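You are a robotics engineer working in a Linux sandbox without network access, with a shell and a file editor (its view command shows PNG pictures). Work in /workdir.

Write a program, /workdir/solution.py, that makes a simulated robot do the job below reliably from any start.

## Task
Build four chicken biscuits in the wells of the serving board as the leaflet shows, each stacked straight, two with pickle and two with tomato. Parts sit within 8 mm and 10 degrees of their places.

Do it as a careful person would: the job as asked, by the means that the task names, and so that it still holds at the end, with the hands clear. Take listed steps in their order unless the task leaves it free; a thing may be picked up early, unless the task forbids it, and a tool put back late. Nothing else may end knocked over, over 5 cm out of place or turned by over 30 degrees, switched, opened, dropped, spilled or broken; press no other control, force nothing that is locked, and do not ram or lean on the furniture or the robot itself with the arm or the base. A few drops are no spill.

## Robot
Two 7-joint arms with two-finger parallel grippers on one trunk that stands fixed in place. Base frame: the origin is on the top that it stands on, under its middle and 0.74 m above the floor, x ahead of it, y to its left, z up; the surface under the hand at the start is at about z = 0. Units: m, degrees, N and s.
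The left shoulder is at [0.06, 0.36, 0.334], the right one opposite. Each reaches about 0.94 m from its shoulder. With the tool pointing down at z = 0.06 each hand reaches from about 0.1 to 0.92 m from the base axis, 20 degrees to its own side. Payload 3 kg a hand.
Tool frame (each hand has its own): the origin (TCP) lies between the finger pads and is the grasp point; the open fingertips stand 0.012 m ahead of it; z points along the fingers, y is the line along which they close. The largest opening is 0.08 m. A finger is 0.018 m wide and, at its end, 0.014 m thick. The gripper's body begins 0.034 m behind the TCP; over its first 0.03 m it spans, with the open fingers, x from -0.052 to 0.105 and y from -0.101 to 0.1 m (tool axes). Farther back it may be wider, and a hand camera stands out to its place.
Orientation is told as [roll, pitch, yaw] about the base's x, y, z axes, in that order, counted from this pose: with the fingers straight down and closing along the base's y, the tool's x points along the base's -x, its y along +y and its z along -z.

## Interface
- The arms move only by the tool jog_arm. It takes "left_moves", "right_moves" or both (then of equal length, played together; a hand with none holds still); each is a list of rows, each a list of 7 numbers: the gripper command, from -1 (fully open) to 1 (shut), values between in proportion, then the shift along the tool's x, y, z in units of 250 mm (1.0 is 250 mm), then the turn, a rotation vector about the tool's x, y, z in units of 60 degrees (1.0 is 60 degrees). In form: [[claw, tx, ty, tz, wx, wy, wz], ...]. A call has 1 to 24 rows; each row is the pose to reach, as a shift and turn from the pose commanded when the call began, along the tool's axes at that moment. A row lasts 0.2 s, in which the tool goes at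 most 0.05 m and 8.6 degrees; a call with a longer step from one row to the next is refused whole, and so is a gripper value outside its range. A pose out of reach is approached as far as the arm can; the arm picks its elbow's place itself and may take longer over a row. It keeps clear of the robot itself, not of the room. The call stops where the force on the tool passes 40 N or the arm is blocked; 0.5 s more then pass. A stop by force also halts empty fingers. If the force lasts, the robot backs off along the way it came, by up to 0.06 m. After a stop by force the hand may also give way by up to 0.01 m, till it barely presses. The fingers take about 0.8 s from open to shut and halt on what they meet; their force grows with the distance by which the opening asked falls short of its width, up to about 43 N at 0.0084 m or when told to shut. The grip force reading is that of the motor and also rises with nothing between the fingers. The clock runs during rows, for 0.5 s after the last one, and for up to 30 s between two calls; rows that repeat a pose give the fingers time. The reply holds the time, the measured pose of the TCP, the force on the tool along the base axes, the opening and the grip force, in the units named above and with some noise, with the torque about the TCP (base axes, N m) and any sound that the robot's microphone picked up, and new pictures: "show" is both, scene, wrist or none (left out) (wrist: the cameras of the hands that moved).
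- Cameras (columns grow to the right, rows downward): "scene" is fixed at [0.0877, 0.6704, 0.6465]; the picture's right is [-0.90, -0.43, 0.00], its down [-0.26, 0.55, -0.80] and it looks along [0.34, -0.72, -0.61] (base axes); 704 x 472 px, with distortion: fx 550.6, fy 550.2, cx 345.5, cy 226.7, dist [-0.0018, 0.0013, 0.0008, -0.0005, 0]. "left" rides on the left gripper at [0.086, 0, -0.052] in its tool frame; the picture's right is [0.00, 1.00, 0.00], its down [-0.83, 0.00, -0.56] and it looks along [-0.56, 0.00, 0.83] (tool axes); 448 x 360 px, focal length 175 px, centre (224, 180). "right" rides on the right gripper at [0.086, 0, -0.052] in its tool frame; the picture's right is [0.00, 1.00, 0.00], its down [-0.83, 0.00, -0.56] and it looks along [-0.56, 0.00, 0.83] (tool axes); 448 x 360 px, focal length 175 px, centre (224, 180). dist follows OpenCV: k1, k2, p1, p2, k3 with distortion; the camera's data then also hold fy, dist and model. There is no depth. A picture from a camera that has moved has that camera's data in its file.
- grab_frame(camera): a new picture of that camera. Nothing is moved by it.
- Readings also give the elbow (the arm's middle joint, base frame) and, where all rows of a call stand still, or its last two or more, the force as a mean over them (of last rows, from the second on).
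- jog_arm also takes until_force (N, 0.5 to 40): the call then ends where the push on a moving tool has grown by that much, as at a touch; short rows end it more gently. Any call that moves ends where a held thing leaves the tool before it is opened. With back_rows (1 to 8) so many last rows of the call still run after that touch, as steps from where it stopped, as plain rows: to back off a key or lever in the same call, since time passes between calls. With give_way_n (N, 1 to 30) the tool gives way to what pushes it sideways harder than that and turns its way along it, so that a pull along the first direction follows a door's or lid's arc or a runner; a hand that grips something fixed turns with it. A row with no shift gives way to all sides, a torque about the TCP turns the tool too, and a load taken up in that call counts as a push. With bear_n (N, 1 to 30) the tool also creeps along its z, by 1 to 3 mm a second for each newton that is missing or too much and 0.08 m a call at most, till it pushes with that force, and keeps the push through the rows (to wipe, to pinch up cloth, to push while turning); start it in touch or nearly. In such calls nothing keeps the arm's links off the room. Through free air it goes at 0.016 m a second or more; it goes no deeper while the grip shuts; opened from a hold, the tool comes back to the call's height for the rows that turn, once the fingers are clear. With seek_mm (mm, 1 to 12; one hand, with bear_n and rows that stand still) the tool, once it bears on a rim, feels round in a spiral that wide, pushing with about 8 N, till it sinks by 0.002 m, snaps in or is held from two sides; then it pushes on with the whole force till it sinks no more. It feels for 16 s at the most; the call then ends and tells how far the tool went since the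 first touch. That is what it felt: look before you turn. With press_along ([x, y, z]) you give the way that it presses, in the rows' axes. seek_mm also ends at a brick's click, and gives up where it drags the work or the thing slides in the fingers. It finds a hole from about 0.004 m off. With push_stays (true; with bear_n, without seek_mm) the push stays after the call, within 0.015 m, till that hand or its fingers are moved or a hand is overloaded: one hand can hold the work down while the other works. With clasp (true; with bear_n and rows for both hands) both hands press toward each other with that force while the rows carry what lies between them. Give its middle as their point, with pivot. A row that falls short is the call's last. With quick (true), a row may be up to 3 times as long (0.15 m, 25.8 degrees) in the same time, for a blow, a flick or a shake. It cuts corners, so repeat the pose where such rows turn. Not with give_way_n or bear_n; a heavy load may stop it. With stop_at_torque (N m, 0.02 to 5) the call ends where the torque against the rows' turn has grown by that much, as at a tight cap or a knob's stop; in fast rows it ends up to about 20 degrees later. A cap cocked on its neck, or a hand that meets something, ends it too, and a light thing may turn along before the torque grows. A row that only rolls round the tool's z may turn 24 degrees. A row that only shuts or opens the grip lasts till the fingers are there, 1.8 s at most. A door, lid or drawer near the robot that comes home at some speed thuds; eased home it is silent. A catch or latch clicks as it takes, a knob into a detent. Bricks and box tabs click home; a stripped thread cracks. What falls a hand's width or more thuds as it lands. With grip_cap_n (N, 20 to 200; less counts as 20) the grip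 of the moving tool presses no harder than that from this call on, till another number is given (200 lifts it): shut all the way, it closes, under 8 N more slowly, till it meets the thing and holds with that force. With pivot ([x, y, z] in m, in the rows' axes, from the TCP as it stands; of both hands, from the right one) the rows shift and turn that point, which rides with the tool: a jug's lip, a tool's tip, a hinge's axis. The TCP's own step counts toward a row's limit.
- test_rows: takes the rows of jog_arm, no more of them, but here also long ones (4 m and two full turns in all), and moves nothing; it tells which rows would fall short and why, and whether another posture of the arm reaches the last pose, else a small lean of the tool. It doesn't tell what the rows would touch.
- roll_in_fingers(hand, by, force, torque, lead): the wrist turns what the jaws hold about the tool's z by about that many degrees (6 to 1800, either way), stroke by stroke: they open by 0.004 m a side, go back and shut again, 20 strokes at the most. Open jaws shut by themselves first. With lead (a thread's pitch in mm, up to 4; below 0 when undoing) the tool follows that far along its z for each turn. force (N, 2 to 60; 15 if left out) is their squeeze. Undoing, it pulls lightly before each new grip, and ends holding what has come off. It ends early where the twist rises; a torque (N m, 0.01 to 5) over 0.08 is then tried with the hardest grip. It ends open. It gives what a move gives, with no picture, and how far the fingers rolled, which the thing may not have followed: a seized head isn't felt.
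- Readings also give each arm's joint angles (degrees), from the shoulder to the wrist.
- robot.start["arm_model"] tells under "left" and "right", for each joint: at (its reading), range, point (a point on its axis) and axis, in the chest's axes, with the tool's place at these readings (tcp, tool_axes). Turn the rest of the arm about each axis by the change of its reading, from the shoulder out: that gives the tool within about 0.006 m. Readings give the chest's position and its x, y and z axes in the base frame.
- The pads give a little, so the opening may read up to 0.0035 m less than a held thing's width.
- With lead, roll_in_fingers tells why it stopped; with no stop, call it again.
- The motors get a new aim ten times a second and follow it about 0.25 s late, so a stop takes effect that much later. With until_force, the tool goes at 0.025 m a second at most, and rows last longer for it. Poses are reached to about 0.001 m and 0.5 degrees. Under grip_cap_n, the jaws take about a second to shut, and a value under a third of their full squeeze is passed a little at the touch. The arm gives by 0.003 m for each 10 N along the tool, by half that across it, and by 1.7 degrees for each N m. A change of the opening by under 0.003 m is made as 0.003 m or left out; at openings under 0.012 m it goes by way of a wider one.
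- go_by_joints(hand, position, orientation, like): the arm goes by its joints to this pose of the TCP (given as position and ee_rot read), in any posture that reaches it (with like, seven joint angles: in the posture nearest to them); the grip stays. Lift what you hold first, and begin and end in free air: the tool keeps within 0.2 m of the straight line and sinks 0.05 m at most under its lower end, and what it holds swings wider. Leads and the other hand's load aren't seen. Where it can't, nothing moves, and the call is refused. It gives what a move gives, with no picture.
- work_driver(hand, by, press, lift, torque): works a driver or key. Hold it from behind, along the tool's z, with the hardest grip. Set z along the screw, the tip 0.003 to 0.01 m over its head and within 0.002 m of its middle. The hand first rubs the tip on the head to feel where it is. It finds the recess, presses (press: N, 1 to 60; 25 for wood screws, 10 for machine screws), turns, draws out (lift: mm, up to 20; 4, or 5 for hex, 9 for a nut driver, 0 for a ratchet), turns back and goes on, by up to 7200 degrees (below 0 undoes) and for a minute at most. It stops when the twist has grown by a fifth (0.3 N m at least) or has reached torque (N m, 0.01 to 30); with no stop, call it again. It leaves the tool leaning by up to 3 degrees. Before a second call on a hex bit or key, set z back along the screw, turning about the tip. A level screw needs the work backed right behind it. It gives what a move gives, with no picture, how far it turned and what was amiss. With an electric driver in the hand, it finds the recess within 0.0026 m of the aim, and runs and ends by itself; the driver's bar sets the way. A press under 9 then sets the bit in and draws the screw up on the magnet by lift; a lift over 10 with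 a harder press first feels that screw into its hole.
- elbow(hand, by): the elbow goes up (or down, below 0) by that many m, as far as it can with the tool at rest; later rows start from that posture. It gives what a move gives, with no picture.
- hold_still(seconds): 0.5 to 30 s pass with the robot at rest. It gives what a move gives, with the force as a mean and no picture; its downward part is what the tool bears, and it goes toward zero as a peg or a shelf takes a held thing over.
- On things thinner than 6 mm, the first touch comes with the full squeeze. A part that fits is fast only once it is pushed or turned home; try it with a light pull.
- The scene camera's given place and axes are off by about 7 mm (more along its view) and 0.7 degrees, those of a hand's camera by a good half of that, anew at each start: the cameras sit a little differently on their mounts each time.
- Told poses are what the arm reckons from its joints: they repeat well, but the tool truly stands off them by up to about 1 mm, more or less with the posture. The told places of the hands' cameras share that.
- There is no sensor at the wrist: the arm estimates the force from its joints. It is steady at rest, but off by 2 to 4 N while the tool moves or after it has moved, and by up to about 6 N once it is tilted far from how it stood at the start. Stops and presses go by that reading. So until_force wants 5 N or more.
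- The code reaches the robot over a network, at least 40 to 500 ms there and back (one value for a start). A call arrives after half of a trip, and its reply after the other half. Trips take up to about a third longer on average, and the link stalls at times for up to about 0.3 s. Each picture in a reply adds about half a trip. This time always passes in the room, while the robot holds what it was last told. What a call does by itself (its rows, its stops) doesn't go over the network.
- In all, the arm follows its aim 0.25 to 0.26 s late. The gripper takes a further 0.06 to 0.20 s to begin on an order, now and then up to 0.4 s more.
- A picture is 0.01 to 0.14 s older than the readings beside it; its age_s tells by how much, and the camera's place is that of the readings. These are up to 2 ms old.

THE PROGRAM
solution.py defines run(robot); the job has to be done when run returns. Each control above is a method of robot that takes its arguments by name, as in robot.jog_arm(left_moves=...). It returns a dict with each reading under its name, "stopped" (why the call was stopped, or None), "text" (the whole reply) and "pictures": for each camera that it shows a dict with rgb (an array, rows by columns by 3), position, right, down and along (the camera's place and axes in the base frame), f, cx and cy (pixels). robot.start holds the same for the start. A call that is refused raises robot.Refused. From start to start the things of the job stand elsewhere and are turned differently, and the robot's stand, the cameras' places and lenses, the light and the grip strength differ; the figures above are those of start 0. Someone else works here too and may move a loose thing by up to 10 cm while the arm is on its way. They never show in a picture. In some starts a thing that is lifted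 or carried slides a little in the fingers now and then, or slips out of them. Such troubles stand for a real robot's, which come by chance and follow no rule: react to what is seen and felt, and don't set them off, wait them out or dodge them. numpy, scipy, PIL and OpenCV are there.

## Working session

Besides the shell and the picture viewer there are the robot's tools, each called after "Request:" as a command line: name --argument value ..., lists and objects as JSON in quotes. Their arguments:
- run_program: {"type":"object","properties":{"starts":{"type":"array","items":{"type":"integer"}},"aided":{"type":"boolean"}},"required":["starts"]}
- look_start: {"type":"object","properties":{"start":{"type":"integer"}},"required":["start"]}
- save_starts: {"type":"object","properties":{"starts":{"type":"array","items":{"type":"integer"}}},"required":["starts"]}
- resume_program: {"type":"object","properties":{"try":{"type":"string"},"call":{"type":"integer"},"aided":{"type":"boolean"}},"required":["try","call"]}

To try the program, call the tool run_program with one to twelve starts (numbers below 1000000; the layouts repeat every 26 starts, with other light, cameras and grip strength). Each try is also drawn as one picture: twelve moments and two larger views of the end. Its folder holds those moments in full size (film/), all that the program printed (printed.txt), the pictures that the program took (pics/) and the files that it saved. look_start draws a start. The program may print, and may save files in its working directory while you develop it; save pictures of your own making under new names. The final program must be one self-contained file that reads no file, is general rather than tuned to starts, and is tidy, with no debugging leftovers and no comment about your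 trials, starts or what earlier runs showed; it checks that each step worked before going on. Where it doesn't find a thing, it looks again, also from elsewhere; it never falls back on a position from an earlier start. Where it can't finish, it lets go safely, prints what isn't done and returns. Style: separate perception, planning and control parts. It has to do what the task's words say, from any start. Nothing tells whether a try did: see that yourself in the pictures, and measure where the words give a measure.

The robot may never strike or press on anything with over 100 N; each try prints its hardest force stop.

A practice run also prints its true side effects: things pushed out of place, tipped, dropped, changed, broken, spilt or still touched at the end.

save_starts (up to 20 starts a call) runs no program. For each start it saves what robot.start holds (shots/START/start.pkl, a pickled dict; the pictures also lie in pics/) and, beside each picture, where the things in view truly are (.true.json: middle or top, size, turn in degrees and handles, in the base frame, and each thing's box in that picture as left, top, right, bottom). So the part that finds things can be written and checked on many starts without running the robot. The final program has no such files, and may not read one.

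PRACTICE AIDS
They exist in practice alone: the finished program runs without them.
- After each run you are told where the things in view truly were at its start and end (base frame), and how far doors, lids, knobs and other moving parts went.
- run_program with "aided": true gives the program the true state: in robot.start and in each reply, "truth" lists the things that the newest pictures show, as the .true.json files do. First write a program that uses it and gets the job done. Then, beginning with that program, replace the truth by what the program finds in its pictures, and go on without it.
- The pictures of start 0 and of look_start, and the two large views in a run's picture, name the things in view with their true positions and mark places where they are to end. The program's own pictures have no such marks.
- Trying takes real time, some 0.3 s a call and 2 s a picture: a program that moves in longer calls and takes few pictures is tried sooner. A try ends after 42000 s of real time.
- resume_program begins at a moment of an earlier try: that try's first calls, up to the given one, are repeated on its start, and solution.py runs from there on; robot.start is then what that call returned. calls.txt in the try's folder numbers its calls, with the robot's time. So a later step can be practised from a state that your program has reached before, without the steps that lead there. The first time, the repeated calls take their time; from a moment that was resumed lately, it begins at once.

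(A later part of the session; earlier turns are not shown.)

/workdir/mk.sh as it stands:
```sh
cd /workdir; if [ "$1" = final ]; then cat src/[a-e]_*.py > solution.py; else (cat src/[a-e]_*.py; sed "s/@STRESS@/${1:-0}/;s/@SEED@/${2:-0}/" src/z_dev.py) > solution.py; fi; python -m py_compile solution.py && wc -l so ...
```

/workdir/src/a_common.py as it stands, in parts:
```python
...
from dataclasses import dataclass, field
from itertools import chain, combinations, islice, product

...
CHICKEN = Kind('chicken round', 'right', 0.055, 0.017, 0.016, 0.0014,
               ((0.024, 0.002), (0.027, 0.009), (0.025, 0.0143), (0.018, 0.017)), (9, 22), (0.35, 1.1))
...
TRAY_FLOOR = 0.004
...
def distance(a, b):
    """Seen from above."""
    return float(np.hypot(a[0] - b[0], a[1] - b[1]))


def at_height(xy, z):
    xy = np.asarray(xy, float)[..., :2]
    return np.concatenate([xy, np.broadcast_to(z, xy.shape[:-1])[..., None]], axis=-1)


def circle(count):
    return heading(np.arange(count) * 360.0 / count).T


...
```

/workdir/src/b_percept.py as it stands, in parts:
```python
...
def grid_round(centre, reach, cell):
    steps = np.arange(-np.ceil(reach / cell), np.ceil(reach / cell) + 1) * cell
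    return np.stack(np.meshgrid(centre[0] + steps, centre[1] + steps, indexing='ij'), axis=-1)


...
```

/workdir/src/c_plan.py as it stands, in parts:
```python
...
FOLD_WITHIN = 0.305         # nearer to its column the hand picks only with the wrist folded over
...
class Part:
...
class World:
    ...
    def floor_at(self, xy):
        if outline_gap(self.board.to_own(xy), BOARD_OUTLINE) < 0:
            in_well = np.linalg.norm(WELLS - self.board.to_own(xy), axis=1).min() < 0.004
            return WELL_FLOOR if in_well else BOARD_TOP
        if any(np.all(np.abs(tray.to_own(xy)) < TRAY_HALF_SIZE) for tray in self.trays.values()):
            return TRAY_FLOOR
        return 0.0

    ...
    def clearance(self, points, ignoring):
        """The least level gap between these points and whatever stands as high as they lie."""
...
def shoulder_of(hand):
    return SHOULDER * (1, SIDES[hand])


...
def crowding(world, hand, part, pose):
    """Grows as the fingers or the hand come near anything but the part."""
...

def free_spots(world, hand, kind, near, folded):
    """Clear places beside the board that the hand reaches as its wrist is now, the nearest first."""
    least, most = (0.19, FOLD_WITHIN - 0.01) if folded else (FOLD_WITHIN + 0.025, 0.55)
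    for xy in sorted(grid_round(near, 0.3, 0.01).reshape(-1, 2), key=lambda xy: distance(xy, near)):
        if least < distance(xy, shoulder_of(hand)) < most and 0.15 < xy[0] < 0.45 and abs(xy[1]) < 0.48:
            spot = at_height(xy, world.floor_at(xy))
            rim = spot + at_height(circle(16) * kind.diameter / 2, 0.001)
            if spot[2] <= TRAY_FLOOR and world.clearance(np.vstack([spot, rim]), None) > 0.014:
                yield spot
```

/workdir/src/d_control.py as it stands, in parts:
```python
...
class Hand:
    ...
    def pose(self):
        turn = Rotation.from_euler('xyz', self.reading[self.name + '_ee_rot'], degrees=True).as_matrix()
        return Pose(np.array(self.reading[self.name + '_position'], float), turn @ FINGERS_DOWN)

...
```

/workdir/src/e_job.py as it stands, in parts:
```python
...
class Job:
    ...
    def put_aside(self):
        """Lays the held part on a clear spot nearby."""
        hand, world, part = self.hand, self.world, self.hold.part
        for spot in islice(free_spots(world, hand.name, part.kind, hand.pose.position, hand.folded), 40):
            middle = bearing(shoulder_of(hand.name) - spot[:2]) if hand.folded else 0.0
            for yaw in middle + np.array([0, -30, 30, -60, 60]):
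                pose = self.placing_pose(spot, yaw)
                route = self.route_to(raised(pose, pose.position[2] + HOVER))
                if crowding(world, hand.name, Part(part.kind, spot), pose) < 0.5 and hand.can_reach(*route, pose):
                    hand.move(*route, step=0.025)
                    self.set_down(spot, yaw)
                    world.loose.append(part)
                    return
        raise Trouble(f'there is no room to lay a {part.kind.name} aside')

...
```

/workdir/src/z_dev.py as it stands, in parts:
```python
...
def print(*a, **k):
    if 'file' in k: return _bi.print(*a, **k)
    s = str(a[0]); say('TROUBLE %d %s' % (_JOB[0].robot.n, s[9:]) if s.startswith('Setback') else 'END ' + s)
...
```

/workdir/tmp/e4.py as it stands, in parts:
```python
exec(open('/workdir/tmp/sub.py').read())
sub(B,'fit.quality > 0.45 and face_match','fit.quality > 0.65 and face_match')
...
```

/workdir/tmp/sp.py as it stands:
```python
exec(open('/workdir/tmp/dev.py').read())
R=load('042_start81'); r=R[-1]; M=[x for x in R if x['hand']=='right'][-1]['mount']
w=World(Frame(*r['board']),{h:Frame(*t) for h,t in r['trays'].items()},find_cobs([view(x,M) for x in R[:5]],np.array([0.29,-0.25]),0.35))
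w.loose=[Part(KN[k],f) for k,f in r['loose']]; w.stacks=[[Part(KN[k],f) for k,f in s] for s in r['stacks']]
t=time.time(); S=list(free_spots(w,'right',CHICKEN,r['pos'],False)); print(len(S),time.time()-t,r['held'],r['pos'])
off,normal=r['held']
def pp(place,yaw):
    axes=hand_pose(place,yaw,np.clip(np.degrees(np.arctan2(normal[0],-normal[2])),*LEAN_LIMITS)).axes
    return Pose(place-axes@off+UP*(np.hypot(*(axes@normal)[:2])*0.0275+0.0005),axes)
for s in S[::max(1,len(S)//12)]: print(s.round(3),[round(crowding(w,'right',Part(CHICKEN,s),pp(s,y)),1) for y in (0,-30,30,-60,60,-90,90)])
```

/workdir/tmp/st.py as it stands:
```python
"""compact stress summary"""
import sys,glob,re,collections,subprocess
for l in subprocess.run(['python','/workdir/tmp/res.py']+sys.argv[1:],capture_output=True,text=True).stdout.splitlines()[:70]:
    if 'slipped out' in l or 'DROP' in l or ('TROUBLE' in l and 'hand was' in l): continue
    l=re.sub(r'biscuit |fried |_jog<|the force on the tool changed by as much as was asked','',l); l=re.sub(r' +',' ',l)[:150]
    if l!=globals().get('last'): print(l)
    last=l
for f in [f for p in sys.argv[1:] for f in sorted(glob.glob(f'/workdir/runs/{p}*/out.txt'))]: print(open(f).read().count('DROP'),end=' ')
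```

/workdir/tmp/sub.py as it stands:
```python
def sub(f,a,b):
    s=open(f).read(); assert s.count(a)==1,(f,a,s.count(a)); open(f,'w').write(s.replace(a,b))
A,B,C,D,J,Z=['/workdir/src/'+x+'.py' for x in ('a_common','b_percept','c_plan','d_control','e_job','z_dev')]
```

```bash
cd /workdir && grep -B3 "TROUBLE 137" runs/042_start71/out.txt | cut -c1-220; python - <<'E'
exec(open('/workdir/tmp/sub.py').read())
s=open(C).read(); i=s.index('def free_spots(')
open(C,'w').write(s[:i]+'''def free_spots(world, hand, kind, near, folded):
    """Clear places beside the board that the hand reaches as its wrist is now, the roomy and near ones first."""
    least, most = (0.19, FOLD_WITHIN - 0.01) if folded else (FOLD_WITHIN + 0.025, 0.55)
    rated = []
    for xy in grid_round(near, 0.3, 0.01).reshape(-1, 2):
        if least < distance(xy, shoulder_of(hand)) < most and 0.15 < xy[0] < 0.47 and abs(xy[1]) < 0.48:
            spot = at_height(xy, world.floor_at(xy))
            rim = spot + at_height(circle(16) * kind.diameter / 2, 0.001)
            room = world.clearance(np.vstack([spot, rim]), None)
            if spot[2] <= TRAY_FLOOR and room > 0.004:
                rated.append((distance(xy, near) + 100 * max(0.0, 0.014 - room), spot))
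    return [spot for _, spot in sorted(rated, key=lambda pair: pair[0])]


''')
sub(J,"for spot in islice(free_spots(world, hand.name, part.kind, hand.pose.position, hand.folded), 40):","for spot in free_spots(world, hand.name, part.kind, hand.pose.position, hand.folded):")
sub(J,"np.array([0, -30, 30, -60, 60])","np.array([0, -30, 30, -60, 60, -90, 90])")
sub(A,"chain, combinations, islice, product","chain, combinations, product")
E
grep -n islice src/*.py; cat >> tmp/sp.py <<'E'
print('feasible:'); t=time.time(); n=0
for i,s in enumerate(S):
    ys=[y for y in (0,-30,30,-60,60,-90,90) if crowding(w,'right',Part(CHICKEN,s),pp(s,y))<0.5]
    if ys and n<30: print(i,s.round(3),ys,round(time.time()-t,1),end=' | '); n+=1
E
python tmp/sp.py | sed -n '1p;/feasible/,$p'
```

```text
    131 look_for<pick t 180 l [0.2112, 0.2717, 0.0569] w 0.0617 F 0.1 uit base [0.212, 0.272, 0.012] rel [10.4, -0.6, 51.9] tilt 0 
    137 check_hold<pick t 187 l [0.2208, 0.2666, 0.0573] w 0.0535 F 0.7 uit base [0.221, 0.267, 0.048] rel [3.2, -0.4, 17.0] tilt 11 55.4/0.0 53.5/2.2
      held ([0.9, 0.0, 17.0], 'q 0.98 face 0.11')
TROUBLE 137 a biscuit base sits loosely in the fingers.
128 2.193068742752075 (array([0.00188304, 0.00033203, 0.01578215]), array([-0.22153354, -0.03906234, -0.97437006])) [ 0.4136 -0.0327  0.0757]
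feasible:
1 [ 0.464 -0.133  0.   ] [0] 0.1 | 21 [0.194 0.077 0.   ] [-90] 0.7 | 22 [0.214 0.097 0.   ] [0, -30, -60, 60, -90, 90] 0.7 | 24 [0.204 0.097 0.   ] [-90, 90] 0.8 | 26 [0.204 0.087 0.   ] [-90, 90] 0.9 | 31 [0.194 0.087 0.   ] [-90] 1.0 | 35 [0.204 0.107 0.   ] [-90, 90] 1.1 | 39 [0.184 0.077 0.   ] [-90] 1.2 | 40 [0.194 0.097 0.   ] [-90] 1.3 | 43 [0.184 0.087 0.   ] [-90] 1.4 | 50 [0.194 0.107 0.   ] [-90] 1.6 | 54 [0.174 0.077 0.   ] [-90] 1.7 | 55 [0.184 0.097 0.   ] [-90] 1.7 | 59 [0.174 0.087 0.   ] [-90] 1.8 | 62 [0.184 0.107 0.   ] [-90] 1.9 | 65 [0.174 0.097 0.   ] [-90] 2.0 | 66 [0.164 0.077 0.   ] [-90] 2.1 | 69 [0.164 0.087 0.   ] [-90] 2.2 | 70 [0.174 0.107 0.   ] [-90] 2.2 | 72 [0.164 0.097 0.   ] [-90] 2.2 | 73 [0.154 0.077 0.   ] [-90] 2.3 | 74 [0.174 0.117 0.   ] [-90] 2.3 | 75 [0.154 0.087 0.   ] [-90] 2.3 | 76 [0.164 0.107 0.   ] [-90] 2.4 | 77 [0.154 0.097 0.   ] [-90] 2.4 | 78 [0.164 0.117 0.   ] [-90] 2.4 | 79 [0.154 0.107 0.   ] [-90] 2.5 | 80 [0.154 0.117 0.   ] [-90] 2.5 | 84 [0.214 0.107 0.   ] [30, 60, -90, 90] 2.6 | 85 [ 0.454 -0.263  0.004] [0] 2.6 | 
```

```bash
cd /workdir && sh mk.sh 0.008 7 && python - <<'E'
s=open('tmp/st.py').read()
s=s.replace("    if l!=globals().get('last'): print(l)\n    last=l","    key=re.sub(r'[\\d.-]+','',l)\n    if key!=globals().get('last') or 'start' in l: print(l)\n    last=key")
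s=s.replace("[:70]","")
open('tmp/st.py','w').write(s)
E
```

```text
1534 solution.py
```

Request:
run_program --starts '[81,84,85,86,87,88]' --aided true

```text
start 81: the program ran to its end; ended at 665 s after 456 calls; force stops 0; side effects: none; picture: runs/043_start81/film.png
truly, at the start (base frame, m): serving board middle [0.361, -0.048, 0.009], turned -96.0 degrees; biscuit base middle [0.191, 0.214, 0.012], turned -108.0 degrees; fried chicken round middle [0.251, -0.243, 0.013], turned -58.0 degrees; pickle slice middle [0.253, -0.343, 0.008], turned -27.0 degrees; biscuit crown middle [0.222, 0.309, 0.015], turned -15.0 degrees; biscuit base middle [0.258, 0.192, 0.012], turned -41.0 degrees; fried chicken round middle [0.321, -0.241, 0.013], turned 9.0 degrees; tomato slice middle [0.323, -0.341, 0.008], turned 40.0 degrees; biscuit crown middle [0.289, 0.287, 0.015], turned 52.0 degrees; biscuit base middle [0.324, 0.17, 0.012], turned 26.0 degrees; fried chicken round middle [0.391, -0.239, 0.013], turned 76.0 degrees; tomato slice middle [0.393, -0.339, 0.008], turned 107.0 degrees; biscuit crown middle [0.355, 0.265, 0.015], turned 119.0 degrees; biscuit base middle [0.391, 0.149, 0.012], turned 93.0 degrees; fried chicken round middle [0.461, -0.237, 0.013], turned 143.0 degrees; pickle slice middle [0.463, -0.337, 0.008], turned 174.0 degrees
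truly, at the end (base frame, m): serving board middle [0.361, -0.048, 0.009], turned -96.0 degrees; biscuit base middle [0.28, 0.01, 0.022], turned 120.0 degrees; fried chicken round middle [0.272, -0.089, 0.038], turned 91.0 degrees; pickle slice middle [0.372, -0.1, 0.051], turned 108.0 degrees; biscuit crown middle [0.281, 0.01, 0.066], turned -147.0 degrees; biscuit base middle [0.381, 0.0, 0.022], turned -161.0 degrees; fried chicken round middle [0.372, -0.099, 0.038], turned 155.0 degrees; tomato slice middle [0.272, -0.09, 0.051], turned 166.0 degrees; biscuit crown middle [0.38, 0.0, 0.066], turned -70.0 degrees; biscuit base middle [0.271, -0.09, 0.022], turned 6.0 degrees; fried chicken round middle [0.281, 0.01, 0.038], turned 47.0 degrees; biscuit crown middle [0.271, -0.091, 0.066], turned 99.0 degrees; biscuit base middle [0.37, -0.1, 0.022], turned 83.0 degrees; fried chicken round middle [0.38, -0.001, 0.038], turned 144.0 degrees; biscuit crown middle [0.369, -0.1, 0.066], turned -173.0 degrees; corn cob middle [0.417, -0.464, 0.038], turned 110.0 degrees

start 84: the program ran to its end; ended at 584 s after 437 calls; force stops 0; side effects: none; picture: runs/043_start84/film.png
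truly, at the start (base frame, m): serving board middle [0.359, 0.001, 0.009], turned -88.0 degrees; biscuit base middle [0.2, 0.24, 0.012], turned -91.0 degrees; fried chicken round middle [0.23, -0.188, 0.013], turned -57.0 degrees; pickle slice middle [0.234, -0.288, 0.008], turned -26.0 degrees; biscuit crown middle [0.201, 0.34, 0.015], turned 2.0 degrees; biscuit base middle [0.27, 0.239, 0.012], turned -24.0 degrees; fried chicken round middle [0.3, -0.185, 0.013], turned 10.0 degrees; tomato slice middle [0.304, -0.285, 0.008], turned 41.0 degrees; biscuit crown middle [0.271, 0.339, 0.015], turned 69.0 degrees; biscuit base middle [0.34, 0.238, 0.012], turned 43.0 degrees; fried chicken round middle [0.37, -0.183, 0.013], turned 77.0 degrees; tomato slice middle [0.374, -0.283, 0.008], turned 108.0 degrees; biscuit crown middle [0.341, 0.338, 0.015], turned 136.0 degrees; biscuit base middle [0.41, 0.236, 0.012], turned 110.0 degrees; fried chicken round middle [0.44, -0.18, 0.013], turned 144.0 degrees; pickle slice middle [0.444, -0.28, 0.008], turned 175.0 degrees
truly, at the end (base frame, m): serving board middle [0.359, 0.001, 0.009], turned -88.0 degrees; biscuit base middle [0.272, 0.048, 0.022], turned 120.0 degrees; fried chicken round middle [0.276, -0.053, 0.038], turned 88.0 degrees; pickle slice middle [0.376, -0.049, 0.051], turned -179.0 degrees; biscuit crown middle [0.271, 0.047, 0.066], turned -165.0 degrees; biscuit base middle [0.373, 0.052, 0.022], turned -164.0 degrees; fried chicken round middle [0.376, -0.049, 0.038], turned 144.0 degrees; tomato slice middle [0.274, -0.052, 0.051], turned 164.0 degrees; biscuit crown middle [0.371, 0.051, 0.066], turned -78.0 degrees; biscuit base middle [0.275, -0.053, 0.022], turned 83.0 degrees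; fried chicken round middle [0.273, 0.047, 0.038], turned 117.0 degrees; tomato slice middle [0.372, 0.052, 0.051], turned 158.0 degrees; biscuit crown middle [0.275, -0.052, 0.066], turned 1.0 degrees; biscuit base middle [0.375, -0.048, 0.022], turned 80.0 degrees; fried chicken round middle [0.372, 0.051, 0.038], turned 114.0 degrees; pickle slice middle [0.272, 0.048, 0.051], turned 155.0 degrees

start 85: the program ran to its end; ended at 691 s after 453 calls; force stops 0; side effects: none; picture: runs/043_start85/film.png
truly, at the start (base frame, m): serving board middle [0.319, -0.03, 0.009], turned -92.0 degrees; biscuit base middle [0.22, 0.153, 0.012], turned -92.0 degrees; fried chicken round middle [0.216, -0.24, 0.013], turned -53.0 degrees; pickle slice middle [0.227, -0.339, 0.008], turned -22.0 degrees; biscuit crown middle [0.223, 0.253, 0.015], turned 1.0 degrees; biscuit base middle [0.29, 0.151, 0.012], turned -25.0 degrees; fried chicken round middle [0.285, -0.232, 0.013], turned 14.0 degrees; tomato slice middle [0.297, -0.332, 0.008], turned 45.0 degrees; biscuit crown middle [0.293, 0.251, 0.015], turned 68.0 degrees; biscuit base middle [0.36, 0.149, 0.012], turned 42.0 degrees; fried chicken round middle [0.355, -0.224, 0.013], turned 81.0 degrees; tomato slice middle [0.366, -0.324, 0.008], turned 112.0 degrees; biscuit crown middle [0.363, 0.249, 0.015], turned 135.0 degrees; biscuit base middle [0.43, 0.147, 0.012], turned 109.0 degrees; fried chicken round middle [0.425, -0.217, 0.013], turned 148.0 degrees; pickle slice middle [0.436, -0.316, 0.008], turned 179.0 degrees
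truly, at the end (base frame, m): serving board middle [0.319, -0.03, 0.009], turned -92.0 degrees; biscuit base middle [0.236, 0.022, 0.022], turned 121.0 degrees; fried chicken round middle [0.233, -0.077, 0.038], turned 90.0 degrees; pickle slice middle [0.334, -0.081, 0.051], turned -179.0 degrees; biscuit crown middle [0.238, 0.023, 0.066], turned -146.0 degrees; biscuit base middle [0.336, 0.018, 0.022], turned -65.0 degrees; fried chicken round middle [0.333, -0.081, 0.038], turned 144.0 degrees; tomato slice middle [0.233, -0.078, 0.051], turned 168.0 degrees; biscuit crown middle [0.337, 0.019, 0.066], turned -76.0 degrees; biscuit base middle [0.232, -0.079, 0.022], turned 2.0 degrees; fried chicken round middle [0.236, 0.023, 0.038], turned 111.0 degrees; tomato slice middle [0.337, 0.019, 0.051], turned 133.0 degrees; biscuit crown middle [0.233, -0.077, 0.066], turned 176.0 degrees; biscuit base middle [0.332, -0.081, 0.022], turned 139.0 degrees; fried chicken round middle [0.334, 0.019, 0.038], turned 168.0 degrees; pickle slice middle [0.236, 0.023, 0.051], turned 179.0 degrees

start 86: the program ran to its end; ended at 693 s after 539 calls; force stops 0; side effects: none; picture: runs/043_start86/film.png
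truly, at the start (base frame, m): serving board middle [0.312, 0.069, 0.009], turned -92.0 degrees; biscuit base middle [0.211, 0.259, 0.012], turned -81.0 degrees; fried chicken round middle [0.24, -0.142, 0.013], turned -54.0 degrees; pickle slice middle [0.248, -0.241, 0.008], turned -23.0 degrees; biscuit crown middle [0.194, 0.358, 0.015], turned 12.0 degrees; biscuit base middle [0.28, 0.271, 0.012], turned -14.0 degrees; fried chicken round middle [0.31, -0.136, 0.013], turned 13.0 degrees; tomato slice middle [0.318, -0.236, 0.008], turned 44.0 degrees; biscuit crown middle [0.263, 0.37, 0.015], turned 79.0 degrees; biscuit base middle [0.349, 0.282, 0.012], turned 53.0 degrees; fried chicken round middle [0.379, -0.131, 0.013], turned 80.0 degrees; tomato slice middle [0.387, -0.23, 0.008], turned 111.0 degrees; biscuit crown middle [0.333, 0.381, 0.015], turned 146.0 degrees; biscuit base middle [0.418, 0.294, 0.012], turned 120.0 degrees; fried chicken round middle [0.449, -0.125, 0.013], turned 147.0 degrees; pickle slice middle [0.457, -0.225, 0.008], turned 178.0 degrees
truly, at the end (base frame, m): serving board middle [0.312, 0.069, 0.009], turned -92.0 degrees; biscuit base middle [0.23, 0.122, 0.022], turned 93.0 degrees; fried chicken round middle [0.225, 0.023, 0.038], turned 36.0 degrees; biscuit crown middle [0.23, 0.122, 0.066], turned -152.0 degrees; biscuit base middle [0.33, 0.118, 0.022], turned -161.0 degrees; fried chicken round middle [0.326, 0.019, 0.038], turned 53.0 degrees; tomato slice middle [0.225, 0.023, 0.051], turned 178.0 degrees; biscuit crown middle [0.33, 0.118, 0.066], turned -73.0 degrees; biscuit base middle [0.226, 0.022, 0.022], turned -102.0 degrees; fried chicken round middle [0.231, 0.122, 0.038], turned 120.0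 degrees; tomato slice middle [0.33, 0.118, 0.051], turned 140.0 degrees; biscuit crown middle [0.226, 0.022, 0.066], turned -8.0 degrees; biscuit base middle [0.325, 0.019, 0.022], turned 140.0 degrees; fried chicken round middle [0.329, 0.119, 0.038], turned 167.0 degrees; pickle slice middle [0.23, 0.122, 0.051], turned -172.0 degrees; biscuit crown middle [0.326, 0.018, 0.066], turned -126.0 degrees

start 87: the program ran to its end; ended at 701 s after 519 calls; force stops 0; side effects: none; picture: runs/043_start87/film.png
truly, at the start (base frame, m): serving board middle [0.355, -0.033, 0.009], turned 91.0 degrees; biscuit base middle [0.216, 0.166, 0.012], turned -77.0 degrees; fried chicken round middle [0.221, -0.221, 0.013], turned -64.0 degrees; pickle slice middle [0.213, -0.321, 0.008], turned -33.0 degrees; biscuit crown middle [0.194, 0.264, 0.015], turned 16.0 degrees; biscuit base middle [0.284, 0.181, 0.012], turned -10.0 degrees; fried chicken round middle [0.291, -0.227, 0.013], turned 3.0 degrees; tomato slice middle [0.283, -0.327, 0.008], turned 34.0 degrees; biscuit crown middle [0.262, 0.279, 0.015], turned 83.0 degrees; biscuit base middle [0.353, 0.197, 0.012], turned 57.0 degrees; fried chicken round middle [0.36, -0.233, 0.013], turned 70.0 degrees; tomato slice middle [0.352, -0.333, 0.008], turned 101.0 degrees; biscuit crown middle [0.331, 0.294, 0.015], turned 150.0 degrees; biscuit base middle [0.421, 0.212, 0.012], turned 124.0 degrees; fried chicken round middle [0.43, -0.239, 0.013], turned 137.0 degrees; pickle slice middle [0.422, -0.338, 0.008], turned 168.0 degrees
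truly, at the end (base frame, m): serving board middle [0.355, -0.033, 0.009], turned 91.0 degrees; biscuit base middle [0.339, 0.016, 0.022], turned 124.0 degrees; fried chicken round middle [0.342, -0.084, 0.038], turned 85.0 degrees; biscuit crown middle [0.339, 0.016, 0.066], turned -138.0 degrees; biscuit base middle [0.44, 0.018, 0.022], turned -152.0 degrees; fried chicken round middle [0.339, 0.017, 0.038], turned 146.0 degrees; tomato slice middle [0.34, -0.084, 0.051], turned -174.0 degrees; biscuit crown middle [0.439, 0.017, 0.066], turned -65.0 degrees; biscuit base middle [0.341, -0.085, 0.022], turned -28.0 degrees; fried chicken round middle [0.441, -0.082, 0.038], turned 31.0 degrees; biscuit crown middle [0.34, -0.084, 0.066], turned -7.0 degrees; biscuit base middle [0.442, -0.082, 0.022], turned 102.0 degrees; fried chicken round middle [0.439, 0.018, 0.038], turned 117.0 degrees; pickle slice middle [0.44, -0.082, 0.051], turned -152.0 degrees; biscuit crown middle [0.439, -0.083, 0.066], turned -124.0 degrees; corn cob middle [0.417, -0.464, 0.038], turned 110.0 degrees

start 88: the program ran to its end; ended at 561 s after 428 calls; force stops 0; side effects: none; picture: runs/043_start88/film.png
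truly, at the start (base frame, m): serving board middle [0.352, 0.05, 0.009], turned -88.0 degrees; biscuit base middle [0.188, 0.264, 0.012], turned -97.0 degrees; fried chicken round middle [0.217, -0.138, 0.013], turned -56.0 degrees; biscuit crown middle [0.2, 0.363, 0.015], turned -4.0 degrees; biscuit base middle [0.257, 0.256, 0.012], turned -30.0 degrees; fried chicken round middle [0.287, -0.135, 0.013], turned 11.0 degrees; tomato slice middle [0.291, -0.234, 0.008], turned 42.0 degrees; biscuit crown middle [0.269, 0.355, 0.015], turned 63.0 degrees; biscuit base middle [0.327, 0.247, 0.012], turned 37.0 degrees; fried chicken round middle [0.357, -0.131, 0.013], turned 78.0 degrees; tomato slice middle [0.361, -0.231, 0.008], turned 109.0 degrees; biscuit crown middle [0.339, 0.347, 0.015], turned 130.0 degrees; biscuit base middle [0.396, 0.239, 0.012], turned 104.0 degrees; fried chicken round middle [0.426, -0.128, 0.013], turned 145.0 degrees; pickle slice middle [0.431, -0.228, 0.008], turned 176.0 degrees; biscuit crown middle [0.408, 0.338, 0.015], turned -163.0 degrees
truly, at the end (base frame, m): serving board middle [0.352, 0.05, 0.009], turned -88.0 degrees; biscuit base middle [0.264, 0.097, 0.022], turned 120.0 degrees; fried chicken round middle [0.267, -0.002, 0.038], turned 89.0 degrees; pickle slice middle [0.367, 0.0, 0.051], turned 178.0 degrees; biscuit crown middle [0.265, 0.098, 0.066], turned -165.0 degrees; biscuit base middle [0.366, 0.1, 0.022], turned -162.0 degrees; fried chicken round middle [0.367, 0.0, 0.038], turned 51.0 degrees; tomato slice middle [0.266, -0.003, 0.051], turned 172.0 degrees; biscuit crown middle [0.364, 0.099, 0.066], turned -65.0 degrees; biscuit base middle [0.268, -0.004, 0.022], turned -101.0 degrees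; fried chicken round middle [0.266, 0.098, 0.038], turned 118.0 degrees; tomato slice middle [0.364, 0.1, 0.051], turned 78.0 degrees; biscuit crown middle [0.267, -0.003, 0.066], turned -88.0 degrees; biscuit base middle [0.368, 0.0, 0.022], turned 84.0 degrees; fried chicken round middle [0.366, 0.1, 0.038], turned 115.0 degrees; biscuit crown middle [0.367, -0.001, 0.066], turned 177.0 degrees
```

```bash
cd /workdir && python tmp/st.py 043 | cut -c1-130; echo; sh mk.sh final; awk 'length>120' solution.py | wc -l; python -m pyflakes solution.py 2>&1 | head; python - <<'E'
import ast,re,collections
s=open('/workdir/solution.py').read(); t=ast.parse(s)
names=[n.name for n in ast.walk(t) if isinstance(n,(ast.FunctionDef,ast.ClassDef))]
for n in t.body:
    if isinstance(n,ast.Assign): names+=[x.id for tg in n.targets for x in ast.walk(tg) if isinstance(x,ast.Name)]
    if isinstance(n,(ast.Import,ast.ImportFrom)): names+=[(a.asname or a.name) for a in n.names]
print('unused:',[n for n in names if len(re.findall(r'\b'+n+r'\b',s))<2])
print([l for l in s.splitlines() if re.search(r'truth|open\(|pickle\.|start \d|trial|debug|print\(',l)])
E
```

```text
043_start81 t 660 placed 15 max 2.2 tilt 0 placings 16 board err 1.3 slid []
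 TROUBLE 340 a crown is not where it should be.
043_start84 t 580 placed 15 max 1.8 tilt 0 placings 16 board err 1.0 slid []
043_start85 t 686 placed 15 max 2.2 tilt 0 placings 16 board err 1.7 slid []
 grasp base [0.2164, 0.153, 0.0161] SLANT 50@-30 dz 14 r 0.259 off 6 yaw -30 lean 0/0 fold 0 cost 0.33
 TROUBLE 45 a base is not where it should be.
043_start86 t 689 placed 15 max 2.2 tilt 0 placings 16 board err 0.3 slid []
 TROUBLE 480 a crown is not where it should be.
043_start87 t 697 placed 15 max 1.8 tilt 0 placings 16 board err 1.3 slid ['403:slice x-4 z0 t0', '501:crown x-5 z-0 t0']
 ODD base [0.359, 0.082, 0.018] tilt 26
 grasp base [0.3597, 0.0791, 0.0073] SLANT 13@120 dz 23 r 0.411 off 2 yaw -40 lean 0/0 fold 0 cost 1.79
 ODD base [0.358, 0.082, 0.019] tilt 27
 grasp base [0.3584, 0.0776, 0.0111] SLANT 24@90 dz 19 r 0.411 off 3 yaw 80 lean 0/0 fold 0 cost 1.61
043_start88 t 557 placed 15 max 2.8 tilt 0 placings 16 board err 0.9 slid []
 TROUBLE 376 a crown is not where it should be.
1 0 0 2 2 0 

1448 solution.py
0
python3.13: No module named pyflakes
unused: ['run']
["                print(f'No {recipe(well)[level].name} can be found.')", "            print(f'Setback: {trouble}.')", "        print('Not done: ' + '; '.join(faults) + '.' if faults else 'All four chicken biscuits are built.')"]
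```

```bash
cd /workdir && wc -l solution.py && grep -n -i -E "truth|open\(|pickle\.|debug" solution.py | head; python -c "import ast;ast.parse(open('solution.py').read());print('ok')"; md5sum solution.py; ls runs | tail -3
```

```text
1448 solution.py
ok
43a26580f6bff88da265f09bcafde2cb  solution.py
043_start86
043_start87
043_start88
```

Request:
run_program --starts '[200,201,202,203,204,205]'

```text
start 200: the program ran to its end; ended at 645 s after 434 calls; force stops 0; side effects: none; picture: runs/044_start200/film.png
truly, at the start (base frame, m): serving board middle [0.345, 0.063, 0.009], turned -90.0 degrees; biscuit base middle [0.21, 0.288, 0.012], turned -90.0 degrees; fried chicken round middle [0.213, -0.131, 0.013], turned -62.0 degrees; pickle slice middle [0.208, -0.23, 0.008], turned -31.0 degrees; biscuit crown middle [0.21, 0.388, 0.015], turned 3.0 degrees; biscuit base middle [0.28, 0.287, 0.012], turned -23.0 degrees; fried chicken round middle [0.283, -0.134, 0.013], turned 5.0 degrees; tomato slice middle [0.278, -0.234, 0.008], turned 36.0 degrees; biscuit crown middle [0.28, 0.387, 0.015], turned 70.0 degrees; biscuit base middle [0.35, 0.287, 0.012], turned 44.0 degrees; fried chicken round middle [0.353, -0.137, 0.013], turned 72.0 degrees; tomato slice middle [0.348, -0.237, 0.008], turned 103.0 degrees; biscuit crown middle [0.35, 0.387, 0.015], turned 137.0 degrees; biscuit base middle [0.42, 0.286, 0.012], turned 111.0 degrees; fried chicken round middle [0.423, -0.141, 0.013], turned 139.0 degrees; pickle slice middle [0.418, -0.241, 0.008], turned 170.0 degrees
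truly, at the end (base frame, m): serving board middle [0.345, 0.063, 0.009], turned -90.0 degrees; biscuit base middle [0.26, 0.112, 0.022], turned 116.0 degrees; fried chicken round middle [0.261, 0.012, 0.038], turned 82.0 degrees; biscuit crown middle [0.26, 0.112, 0.066], turned -138.0 degrees; biscuit base middle [0.361, 0.113, 0.022], turned -165.0 degrees; fried chicken round middle [0.36, 0.013, 0.038], turned -33.0 degrees; tomato slice middle [0.26, 0.012, 0.051], turned -174.0 degrees; biscuit crown middle [0.361, 0.113, 0.066], turned -147.0 degrees; biscuit base middle [0.262, 0.012, 0.022], turned -102.0 degrees; fried chicken round middle [0.26, 0.112, 0.038], turned 32.0 degrees; tomato slice middle [0.359, 0.114, 0.051], turned 73.0 degrees; biscuit crown middle [0.261, 0.013, 0.066], turned -79.0 degrees; biscuit base middle [0.359, 0.013, 0.022], turned 81.0 degrees; fried chicken round middle [0.36, 0.113, 0.038], turned 109.0 degrees; pickle slice middle [0.259, 0.113, 0.051], turned -150.0 degrees; biscuit crown middle [0.359, 0.013, 0.066], turned 173.0 degrees
All four chicken biscuits are built.

start 201: the program ran to its end; ended at 544 s after 422 calls; force stops 0; side effects: none; picture: runs/044_start201/film.png
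truly, at the start (base frame, m): serving board middle [0.27, 0.014, 0.009], turned -87.0 degrees; biscuit base middle [0.212, 0.272, 0.012], turned -103.0 degrees; fried chicken round middle [0.213, -0.199, 0.013], turned -57.0 degrees; pickle slice middle [0.217, -0.298, 0.008], turned -26.0 degrees; biscuit crown middle [0.234, 0.369, 0.015], turned -10.0 degrees; biscuit base middle [0.28, 0.256, 0.012], turned -36.0 degrees; fried chicken round middle [0.282, -0.196, 0.013], turned 10.0 degrees; tomato slice middle [0.287, -0.296, 0.008], turned 41.0 degrees; biscuit crown middle [0.302, 0.354, 0.015], turned 57.0 degrees; biscuit base middle [0.348, 0.241, 0.012], turned 31.0 degrees; fried chicken round middle [0.352, -0.193, 0.013], turned 77.0 degrees; tomato slice middle [0.357, -0.293, 0.008], turned 108.0 degrees; biscuit crown middle [0.37, 0.338, 0.015], turned 124.0 degrees; biscuit base middle [0.416, 0.225, 0.012], turned 98.0 degrees; fried chicken round middle [0.422, -0.19, 0.013], turned 144.0 degrees; pickle slice middle [0.426, -0.29, 0.008], turned 175.0 degrees
truly, at the end (base frame, m): serving board middle [0.27, 0.014, 0.009], turned -87.0 degrees; biscuit base middle [0.182, 0.061, 0.022], turned 73.0 degrees; fried chicken round middle [0.188, -0.04, 0.038], turned 131.0 degrees; biscuit crown middle [0.181, 0.061, 0.066], turned 112.0 degrees; biscuit base middle [0.283, 0.065, 0.022], turned -170.0 degrees; fried chicken round middle [0.287, -0.035, 0.038], turned 145.0 degrees; biscuit crown middle [0.282, 0.066, 0.066], turned -151.0 degrees; biscuit base middle [0.188, -0.04, 0.022], turned -44.0 degrees; fried chicken round middle [0.183, 0.059, 0.038], turned 162.0 degrees; biscuit crown middle [0.188, -0.041, 0.066], turned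 49.0 degrees; biscuit base middle [0.287, -0.035, 0.022], turned 78.0 degrees; fried chicken round middle [0.282, 0.064, 0.038], turned 114.0 degrees; biscuit crown middle [0.287, -0.035, 0.066], turned 171.0 degrees; corn cob middle [0.417, -0.414, 0.038], turned 110.0 degrees; corn cob middle [0.335, -0.414, 0.038], turned 30.0 degrees; corn cob middle [0.417, -0.482, 0.038], turned 150.0 degrees
All four chicken biscuits are built.

start 202: the program ran to its end; ended at 550 s after 396 calls; force stops 0; side effects: none; picture: runs/044_start202/film.png
truly, at the start (base frame, m): serving board middle [0.34, 0.01, 0.009], turned -90.0 degrees; biscuit base middle [0.2, 0.224, 0.012], turned -97.0 degrees; fried chicken round middle [0.23, -0.173, 0.013], turned -58.0 degrees; pickle slice middle [0.232, -0.273, 0.008], turned -27.0 degrees; biscuit crown middle [0.212, 0.324, 0.015], turned -4.0 degrees; biscuit base middle [0.269, 0.216, 0.012], turned -30.0 degrees; fried chicken round middle [0.3, -0.172, 0.013], turned 9.0 degrees; tomato slice middle [0.302, -0.272, 0.008], turned 40.0 degrees; biscuit crown middle [0.281, 0.315, 0.015], turned 63.0 degrees; biscuit base middle [0.339, 0.208, 0.012], turned 37.0 degrees; fried chicken round middle [0.37, -0.171, 0.013], turned 76.0 degrees; tomato slice middle [0.372, -0.271, 0.008], turned 107.0 degrees; biscuit crown middle [0.351, 0.307, 0.015], turned 130.0 degrees; biscuit base middle [0.408, 0.199, 0.012], turned 104.0 degrees; fried chicken round middle [0.44, -0.17, 0.013], turned 143.0 degrees; pickle slice middle [0.442, -0.27, 0.008], turned 174.0 degrees
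truly, at the end (base frame, m): serving board middle [0.34, 0.01, 0.009], turned -90.0 degrees; biscuit base middle [0.254, 0.06, 0.022], turned 118.0 degrees; fried chicken round middle [0.256, -0.041, 0.038], turned 84.0 degrees; pickle slice middle [0.354, -0.04, 0.051], turned 136.0 degrees; biscuit crown middle [0.253, 0.061, 0.066], turned -150.0 degrees; biscuit base middle [0.354, 0.06, 0.022], turned -166.0 degrees; fried chicken round middle [0.354, -0.04, 0.038], turned 49.0 degrees; tomato slice middle [0.255, -0.04, 0.051], turned -160.0 degrees; biscuit crown middle [0.353, 0.06, 0.066], turned -75.0 degrees; biscuit base middle [0.255, -0.04, 0.022], turned 7.0 degrees; fried chicken round middle [0.255, 0.06, 0.038], turned 117.0 degrees; tomato slice middle [0.354, 0.06, 0.051], turned 107.0 degrees; biscuit crown middle [0.253, -0.04, 0.066], turned 1.0 degrees; biscuit base middle [0.355, -0.041, 0.022], turned 83.0 degrees; fried chicken round middle [0.355, 0.059, 0.038], turned 173.0 degrees; pickle slice middle [0.255, 0.06, 0.051], turned 174.0 degrees
All four chicken biscuits are built.

start 203: the program ran to its end; ended at 703 s after 453 calls; force stops 0; side effects: none; picture: runs/044_start203/film.png
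truly, at the start (base frame, m): serving board middle [0.307, 0.056, 0.009], turned -91.0 degrees; biscuit base middle [0.196, 0.288, 0.012], turned -102.0 degrees; fried chicken round middle [0.226, -0.141, 0.013], turned -60.0 degrees; pickle slice middle [0.224, -0.241, 0.008], turned -29.0 degrees; biscuit crown middle [0.216, 0.386, 0.015], turned -9.0 degrees; biscuit base middle [0.264, 0.274, 0.012], turned -35.0 degrees; fried chicken round middle [0.296, -0.142, 0.013], turned 7.0 degrees; tomato slice middle [0.294, -0.242, 0.008], turned 38.0 degrees; biscuit crown middle [0.285, 0.372, 0.015], turned 58.0 degrees; biscuit base middle [0.333, 0.259, 0.012], turned 32.0 degrees; fried chicken round middle [0.366, -0.144, 0.013], turned 74.0 degrees; tomato slice middle [0.364, -0.244, 0.008], turned 105.0 degrees; biscuit crown middle [0.353, 0.357, 0.015], turned 125.0 degrees; biscuit base middle [0.401, 0.245, 0.012], turned 99.0 degrees; fried chicken round middle [0.436, -0.145, 0.013], turned 141.0 degrees; pickle slice middle [0.434, -0.245, 0.008], turned 172.0 degrees
truly, at the end (base frame, m): serving board middle [0.307, 0.056, 0.009], turned -91.0 degrees; biscuit base middle [0.222, 0.109, 0.022], turned 116.0 degrees; fried chicken round middle [0.22, 0.009, 0.038], turned 87.0 degrees; pickle slice middle [0.32, 0.005, 0.051], turned 175.0 degrees; biscuit crown middle [0.221, 0.109, 0.066], turned 142.0 degrees; biscuit base middle [0.323, 0.106, 0.022], turned -162.0 degrees; fried chicken round middle [0.32, 0.006, 0.038], turned -33.0 degrees; tomato slice middle [0.22, 0.008, 0.051], turned 161.0 degrees; biscuit crown middle [0.322, 0.106, 0.066], turned -155.0 degrees; biscuit base middle [0.222, 0.009, 0.022], turned 33.0 degrees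; fried chicken round middle [0.223, 0.108, 0.038], turned 114.0 degrees; tomato slice middle [0.321, 0.105, 0.051], turned 155.0 degrees; biscuit crown middle [0.22, 0.009, 0.066], turned -84.0 degrees; biscuit base middle [0.321, 0.005, 0.022], turned 79.0 degrees; fried chicken round middle [0.321, 0.106, 0.038], turned 171.0 degrees; pickle slice middle [0.223, 0.108, 0.051], turned 142.0 degrees
Setback: a biscuit base is not where it should be.
All four chicken biscuits are built.

start 204: the program ran to its end; ended at 857 s after 573 calls; force stops 0; side effects: none; picture: runs/044_start204/film.png
truly, at the start (base frame, m): serving board middle [0.366, -0.034, 0.009], turned -92.0 degrees; biscuit base middle [0.188, 0.152, 0.012], turned -81.0 degrees; fried chicken round middle [0.192, -0.243, 0.013], turned -53.0 degrees; pickle slice middle [0.204, -0.342, 0.008], turned -22.0 degrees; biscuit crown middle [0.173, 0.251, 0.015], turned 12.0 degrees; biscuit base middle [0.257, 0.163, 0.012], turned -14.0 degrees; fried chicken round middle [0.262, -0.235, 0.013], turned 14.0 degrees; tomato slice middle [0.273, -0.335, 0.008], turned 45.0 degrees; biscuit crown middle [0.242, 0.262, 0.015], turned 79.0 degrees; biscuit base middle [0.326, 0.174, 0.012], turned 53.0 degrees; fried chicken round middle [0.332, -0.227, 0.013], turned 81.0 degrees; tomato slice middle [0.343, -0.327, 0.008], turned 112.0 degrees; biscuit crown middle [0.311, 0.272, 0.015], turned 146.0 degrees; biscuit base middle [0.395, 0.184, 0.012], turned 120.0 degrees; fried chicken round middle [0.401, -0.22, 0.013], turned 148.0 degrees; pickle slice middle [0.412, -0.319, 0.008], turned 179.0 degrees
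truly, at the end (base frame, m): serving board middle [0.366, -0.034, 0.009], turned -92.0 degrees; biscuit base middle [0.283, 0.019, 0.022], turned 117.0 degrees; fried chicken round middle [0.279, -0.08, 0.038], turned 82.0 degrees; pickle slice middle [0.378, -0.085, 0.051], turned -175.0 degrees; biscuit crown middle [0.283, 0.019, 0.066], turned -145.0 degrees; biscuit base middle [0.383, 0.016, 0.022], turned -149.0 degrees; fried chicken round middle [0.379, -0.085, 0.038], turned 143.0 degrees; biscuit crown middle [0.383, 0.015, 0.066], turned -77.0 degrees; biscuit base middle [0.279, -0.081, 0.022], turned 83.0 degrees; fried chicken round middle [0.283, 0.02, 0.038], turned -145.0 degrees; biscuit crown middle [0.28, -0.081, 0.066], turned -5.0 degrees; biscuit base middle [0.379, -0.085, 0.022], turned 79.0 degrees; fried chicken round middle [0.381, 0.015, 0.038], turned 168.0 degrees; biscuit crown middle [0.377, -0.085, 0.066], turned -128.0 degrees; corn cob middle [0.417, -0.464, 0.038], turned 110.0 degrees; corn cob middle [0.335, -0.464, 0.038], turned 30.0 degrees
Setback: a pickle slice slipped out of the fingers.
Setback: a pickle slice slipped out of the fingers.
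Setback: a pickle slice slipped out of the fingers.
All four chicken biscuits are built.

start 205: the program ran to its end; ended at 616 s after 444 calls; force stops 0; side effects: none; picture: runs/044_start205/film.png
truly, at the start (base frame, m): serving board middle [0.34, -0.04, 0.009], turned -90.0 degrees; biscuit base middle [0.236, 0.158, 0.012], turned -68.0 degrees; fried chicken round middle [0.216, -0.219, 0.013], turned -63.0 degrees; pickle slice middle [0.21, -0.318, 0.008], turned -32.0 degrees; biscuit crown middle [0.198, 0.251, 0.015], turned 25.0 degrees; biscuit base middle [0.3, 0.184, 0.012], turned -1.0 degrees; fried chicken round middle [0.286, -0.223, 0.013], turned 4.0 degrees; tomato slice middle [0.28, -0.323, 0.008], turned 35.0 degrees; biscuit crown middle [0.263, 0.277, 0.015], turned 92.0 degrees; biscuit base middle [0.365, 0.21, 0.012], turned 66.0 degrees; fried chicken round middle [0.356, -0.228, 0.013], turned 71.0 degrees; tomato slice middle [0.35, -0.327, 0.008], turned 102.0 degrees; biscuit crown middle [0.328, 0.303, 0.015], turned 159.0 degrees; biscuit base middle [0.43, 0.236, 0.012], turned 133.0 degrees; fried chicken round middle [0.426, -0.232, 0.013], turned 138.0 degrees; pickle slice middle [0.42, -0.332, 0.008], turned 169.0 degrees
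truly, at the end (base frame, m): serving board middle [0.34, -0.04, 0.009], turned -90.0 degrees; biscuit base middle [0.255, 0.009, 0.022], turned 121.0 degrees; fried chicken round middle [0.254, -0.091, 0.038], turned 85.0 degrees; pickle slice middle [0.354, -0.09, 0.051], turned 133.0 degrees; biscuit crown middle [0.254, 0.01, 0.066], turned -146.0 degrees; biscuit base middle [0.355, 0.01, 0.022], turned -145.0 degrees; fried chicken round middle [0.356, -0.091, 0.038], turned 143.0 degrees; tomato slice middle [0.255, -0.09, 0.051], turned -174.0 degrees; biscuit crown middle [0.355, 0.009, 0.066], turned -66.0 degrees; biscuit base middle [0.255, -0.09, 0.022], turned 86.0 degrees; fried chicken round middle [0.254, 0.01, 0.038], turned 31.0 degrees; tomato slice middle [0.355, 0.01, 0.051], turned -104.0 degrees; biscuit crown middle [0.254, -0.091, 0.066], turned -9.0 degrees; biscuit base middle [0.354, -0.09, 0.022], turned 129.0 degrees; fried chicken round middle [0.356, 0.01, 0.038], turned 169.0 degrees; biscuit crown middle [0.353, -0.091, 0.066], turned -124.0 degrees
All four chicken biscuits are built.
```

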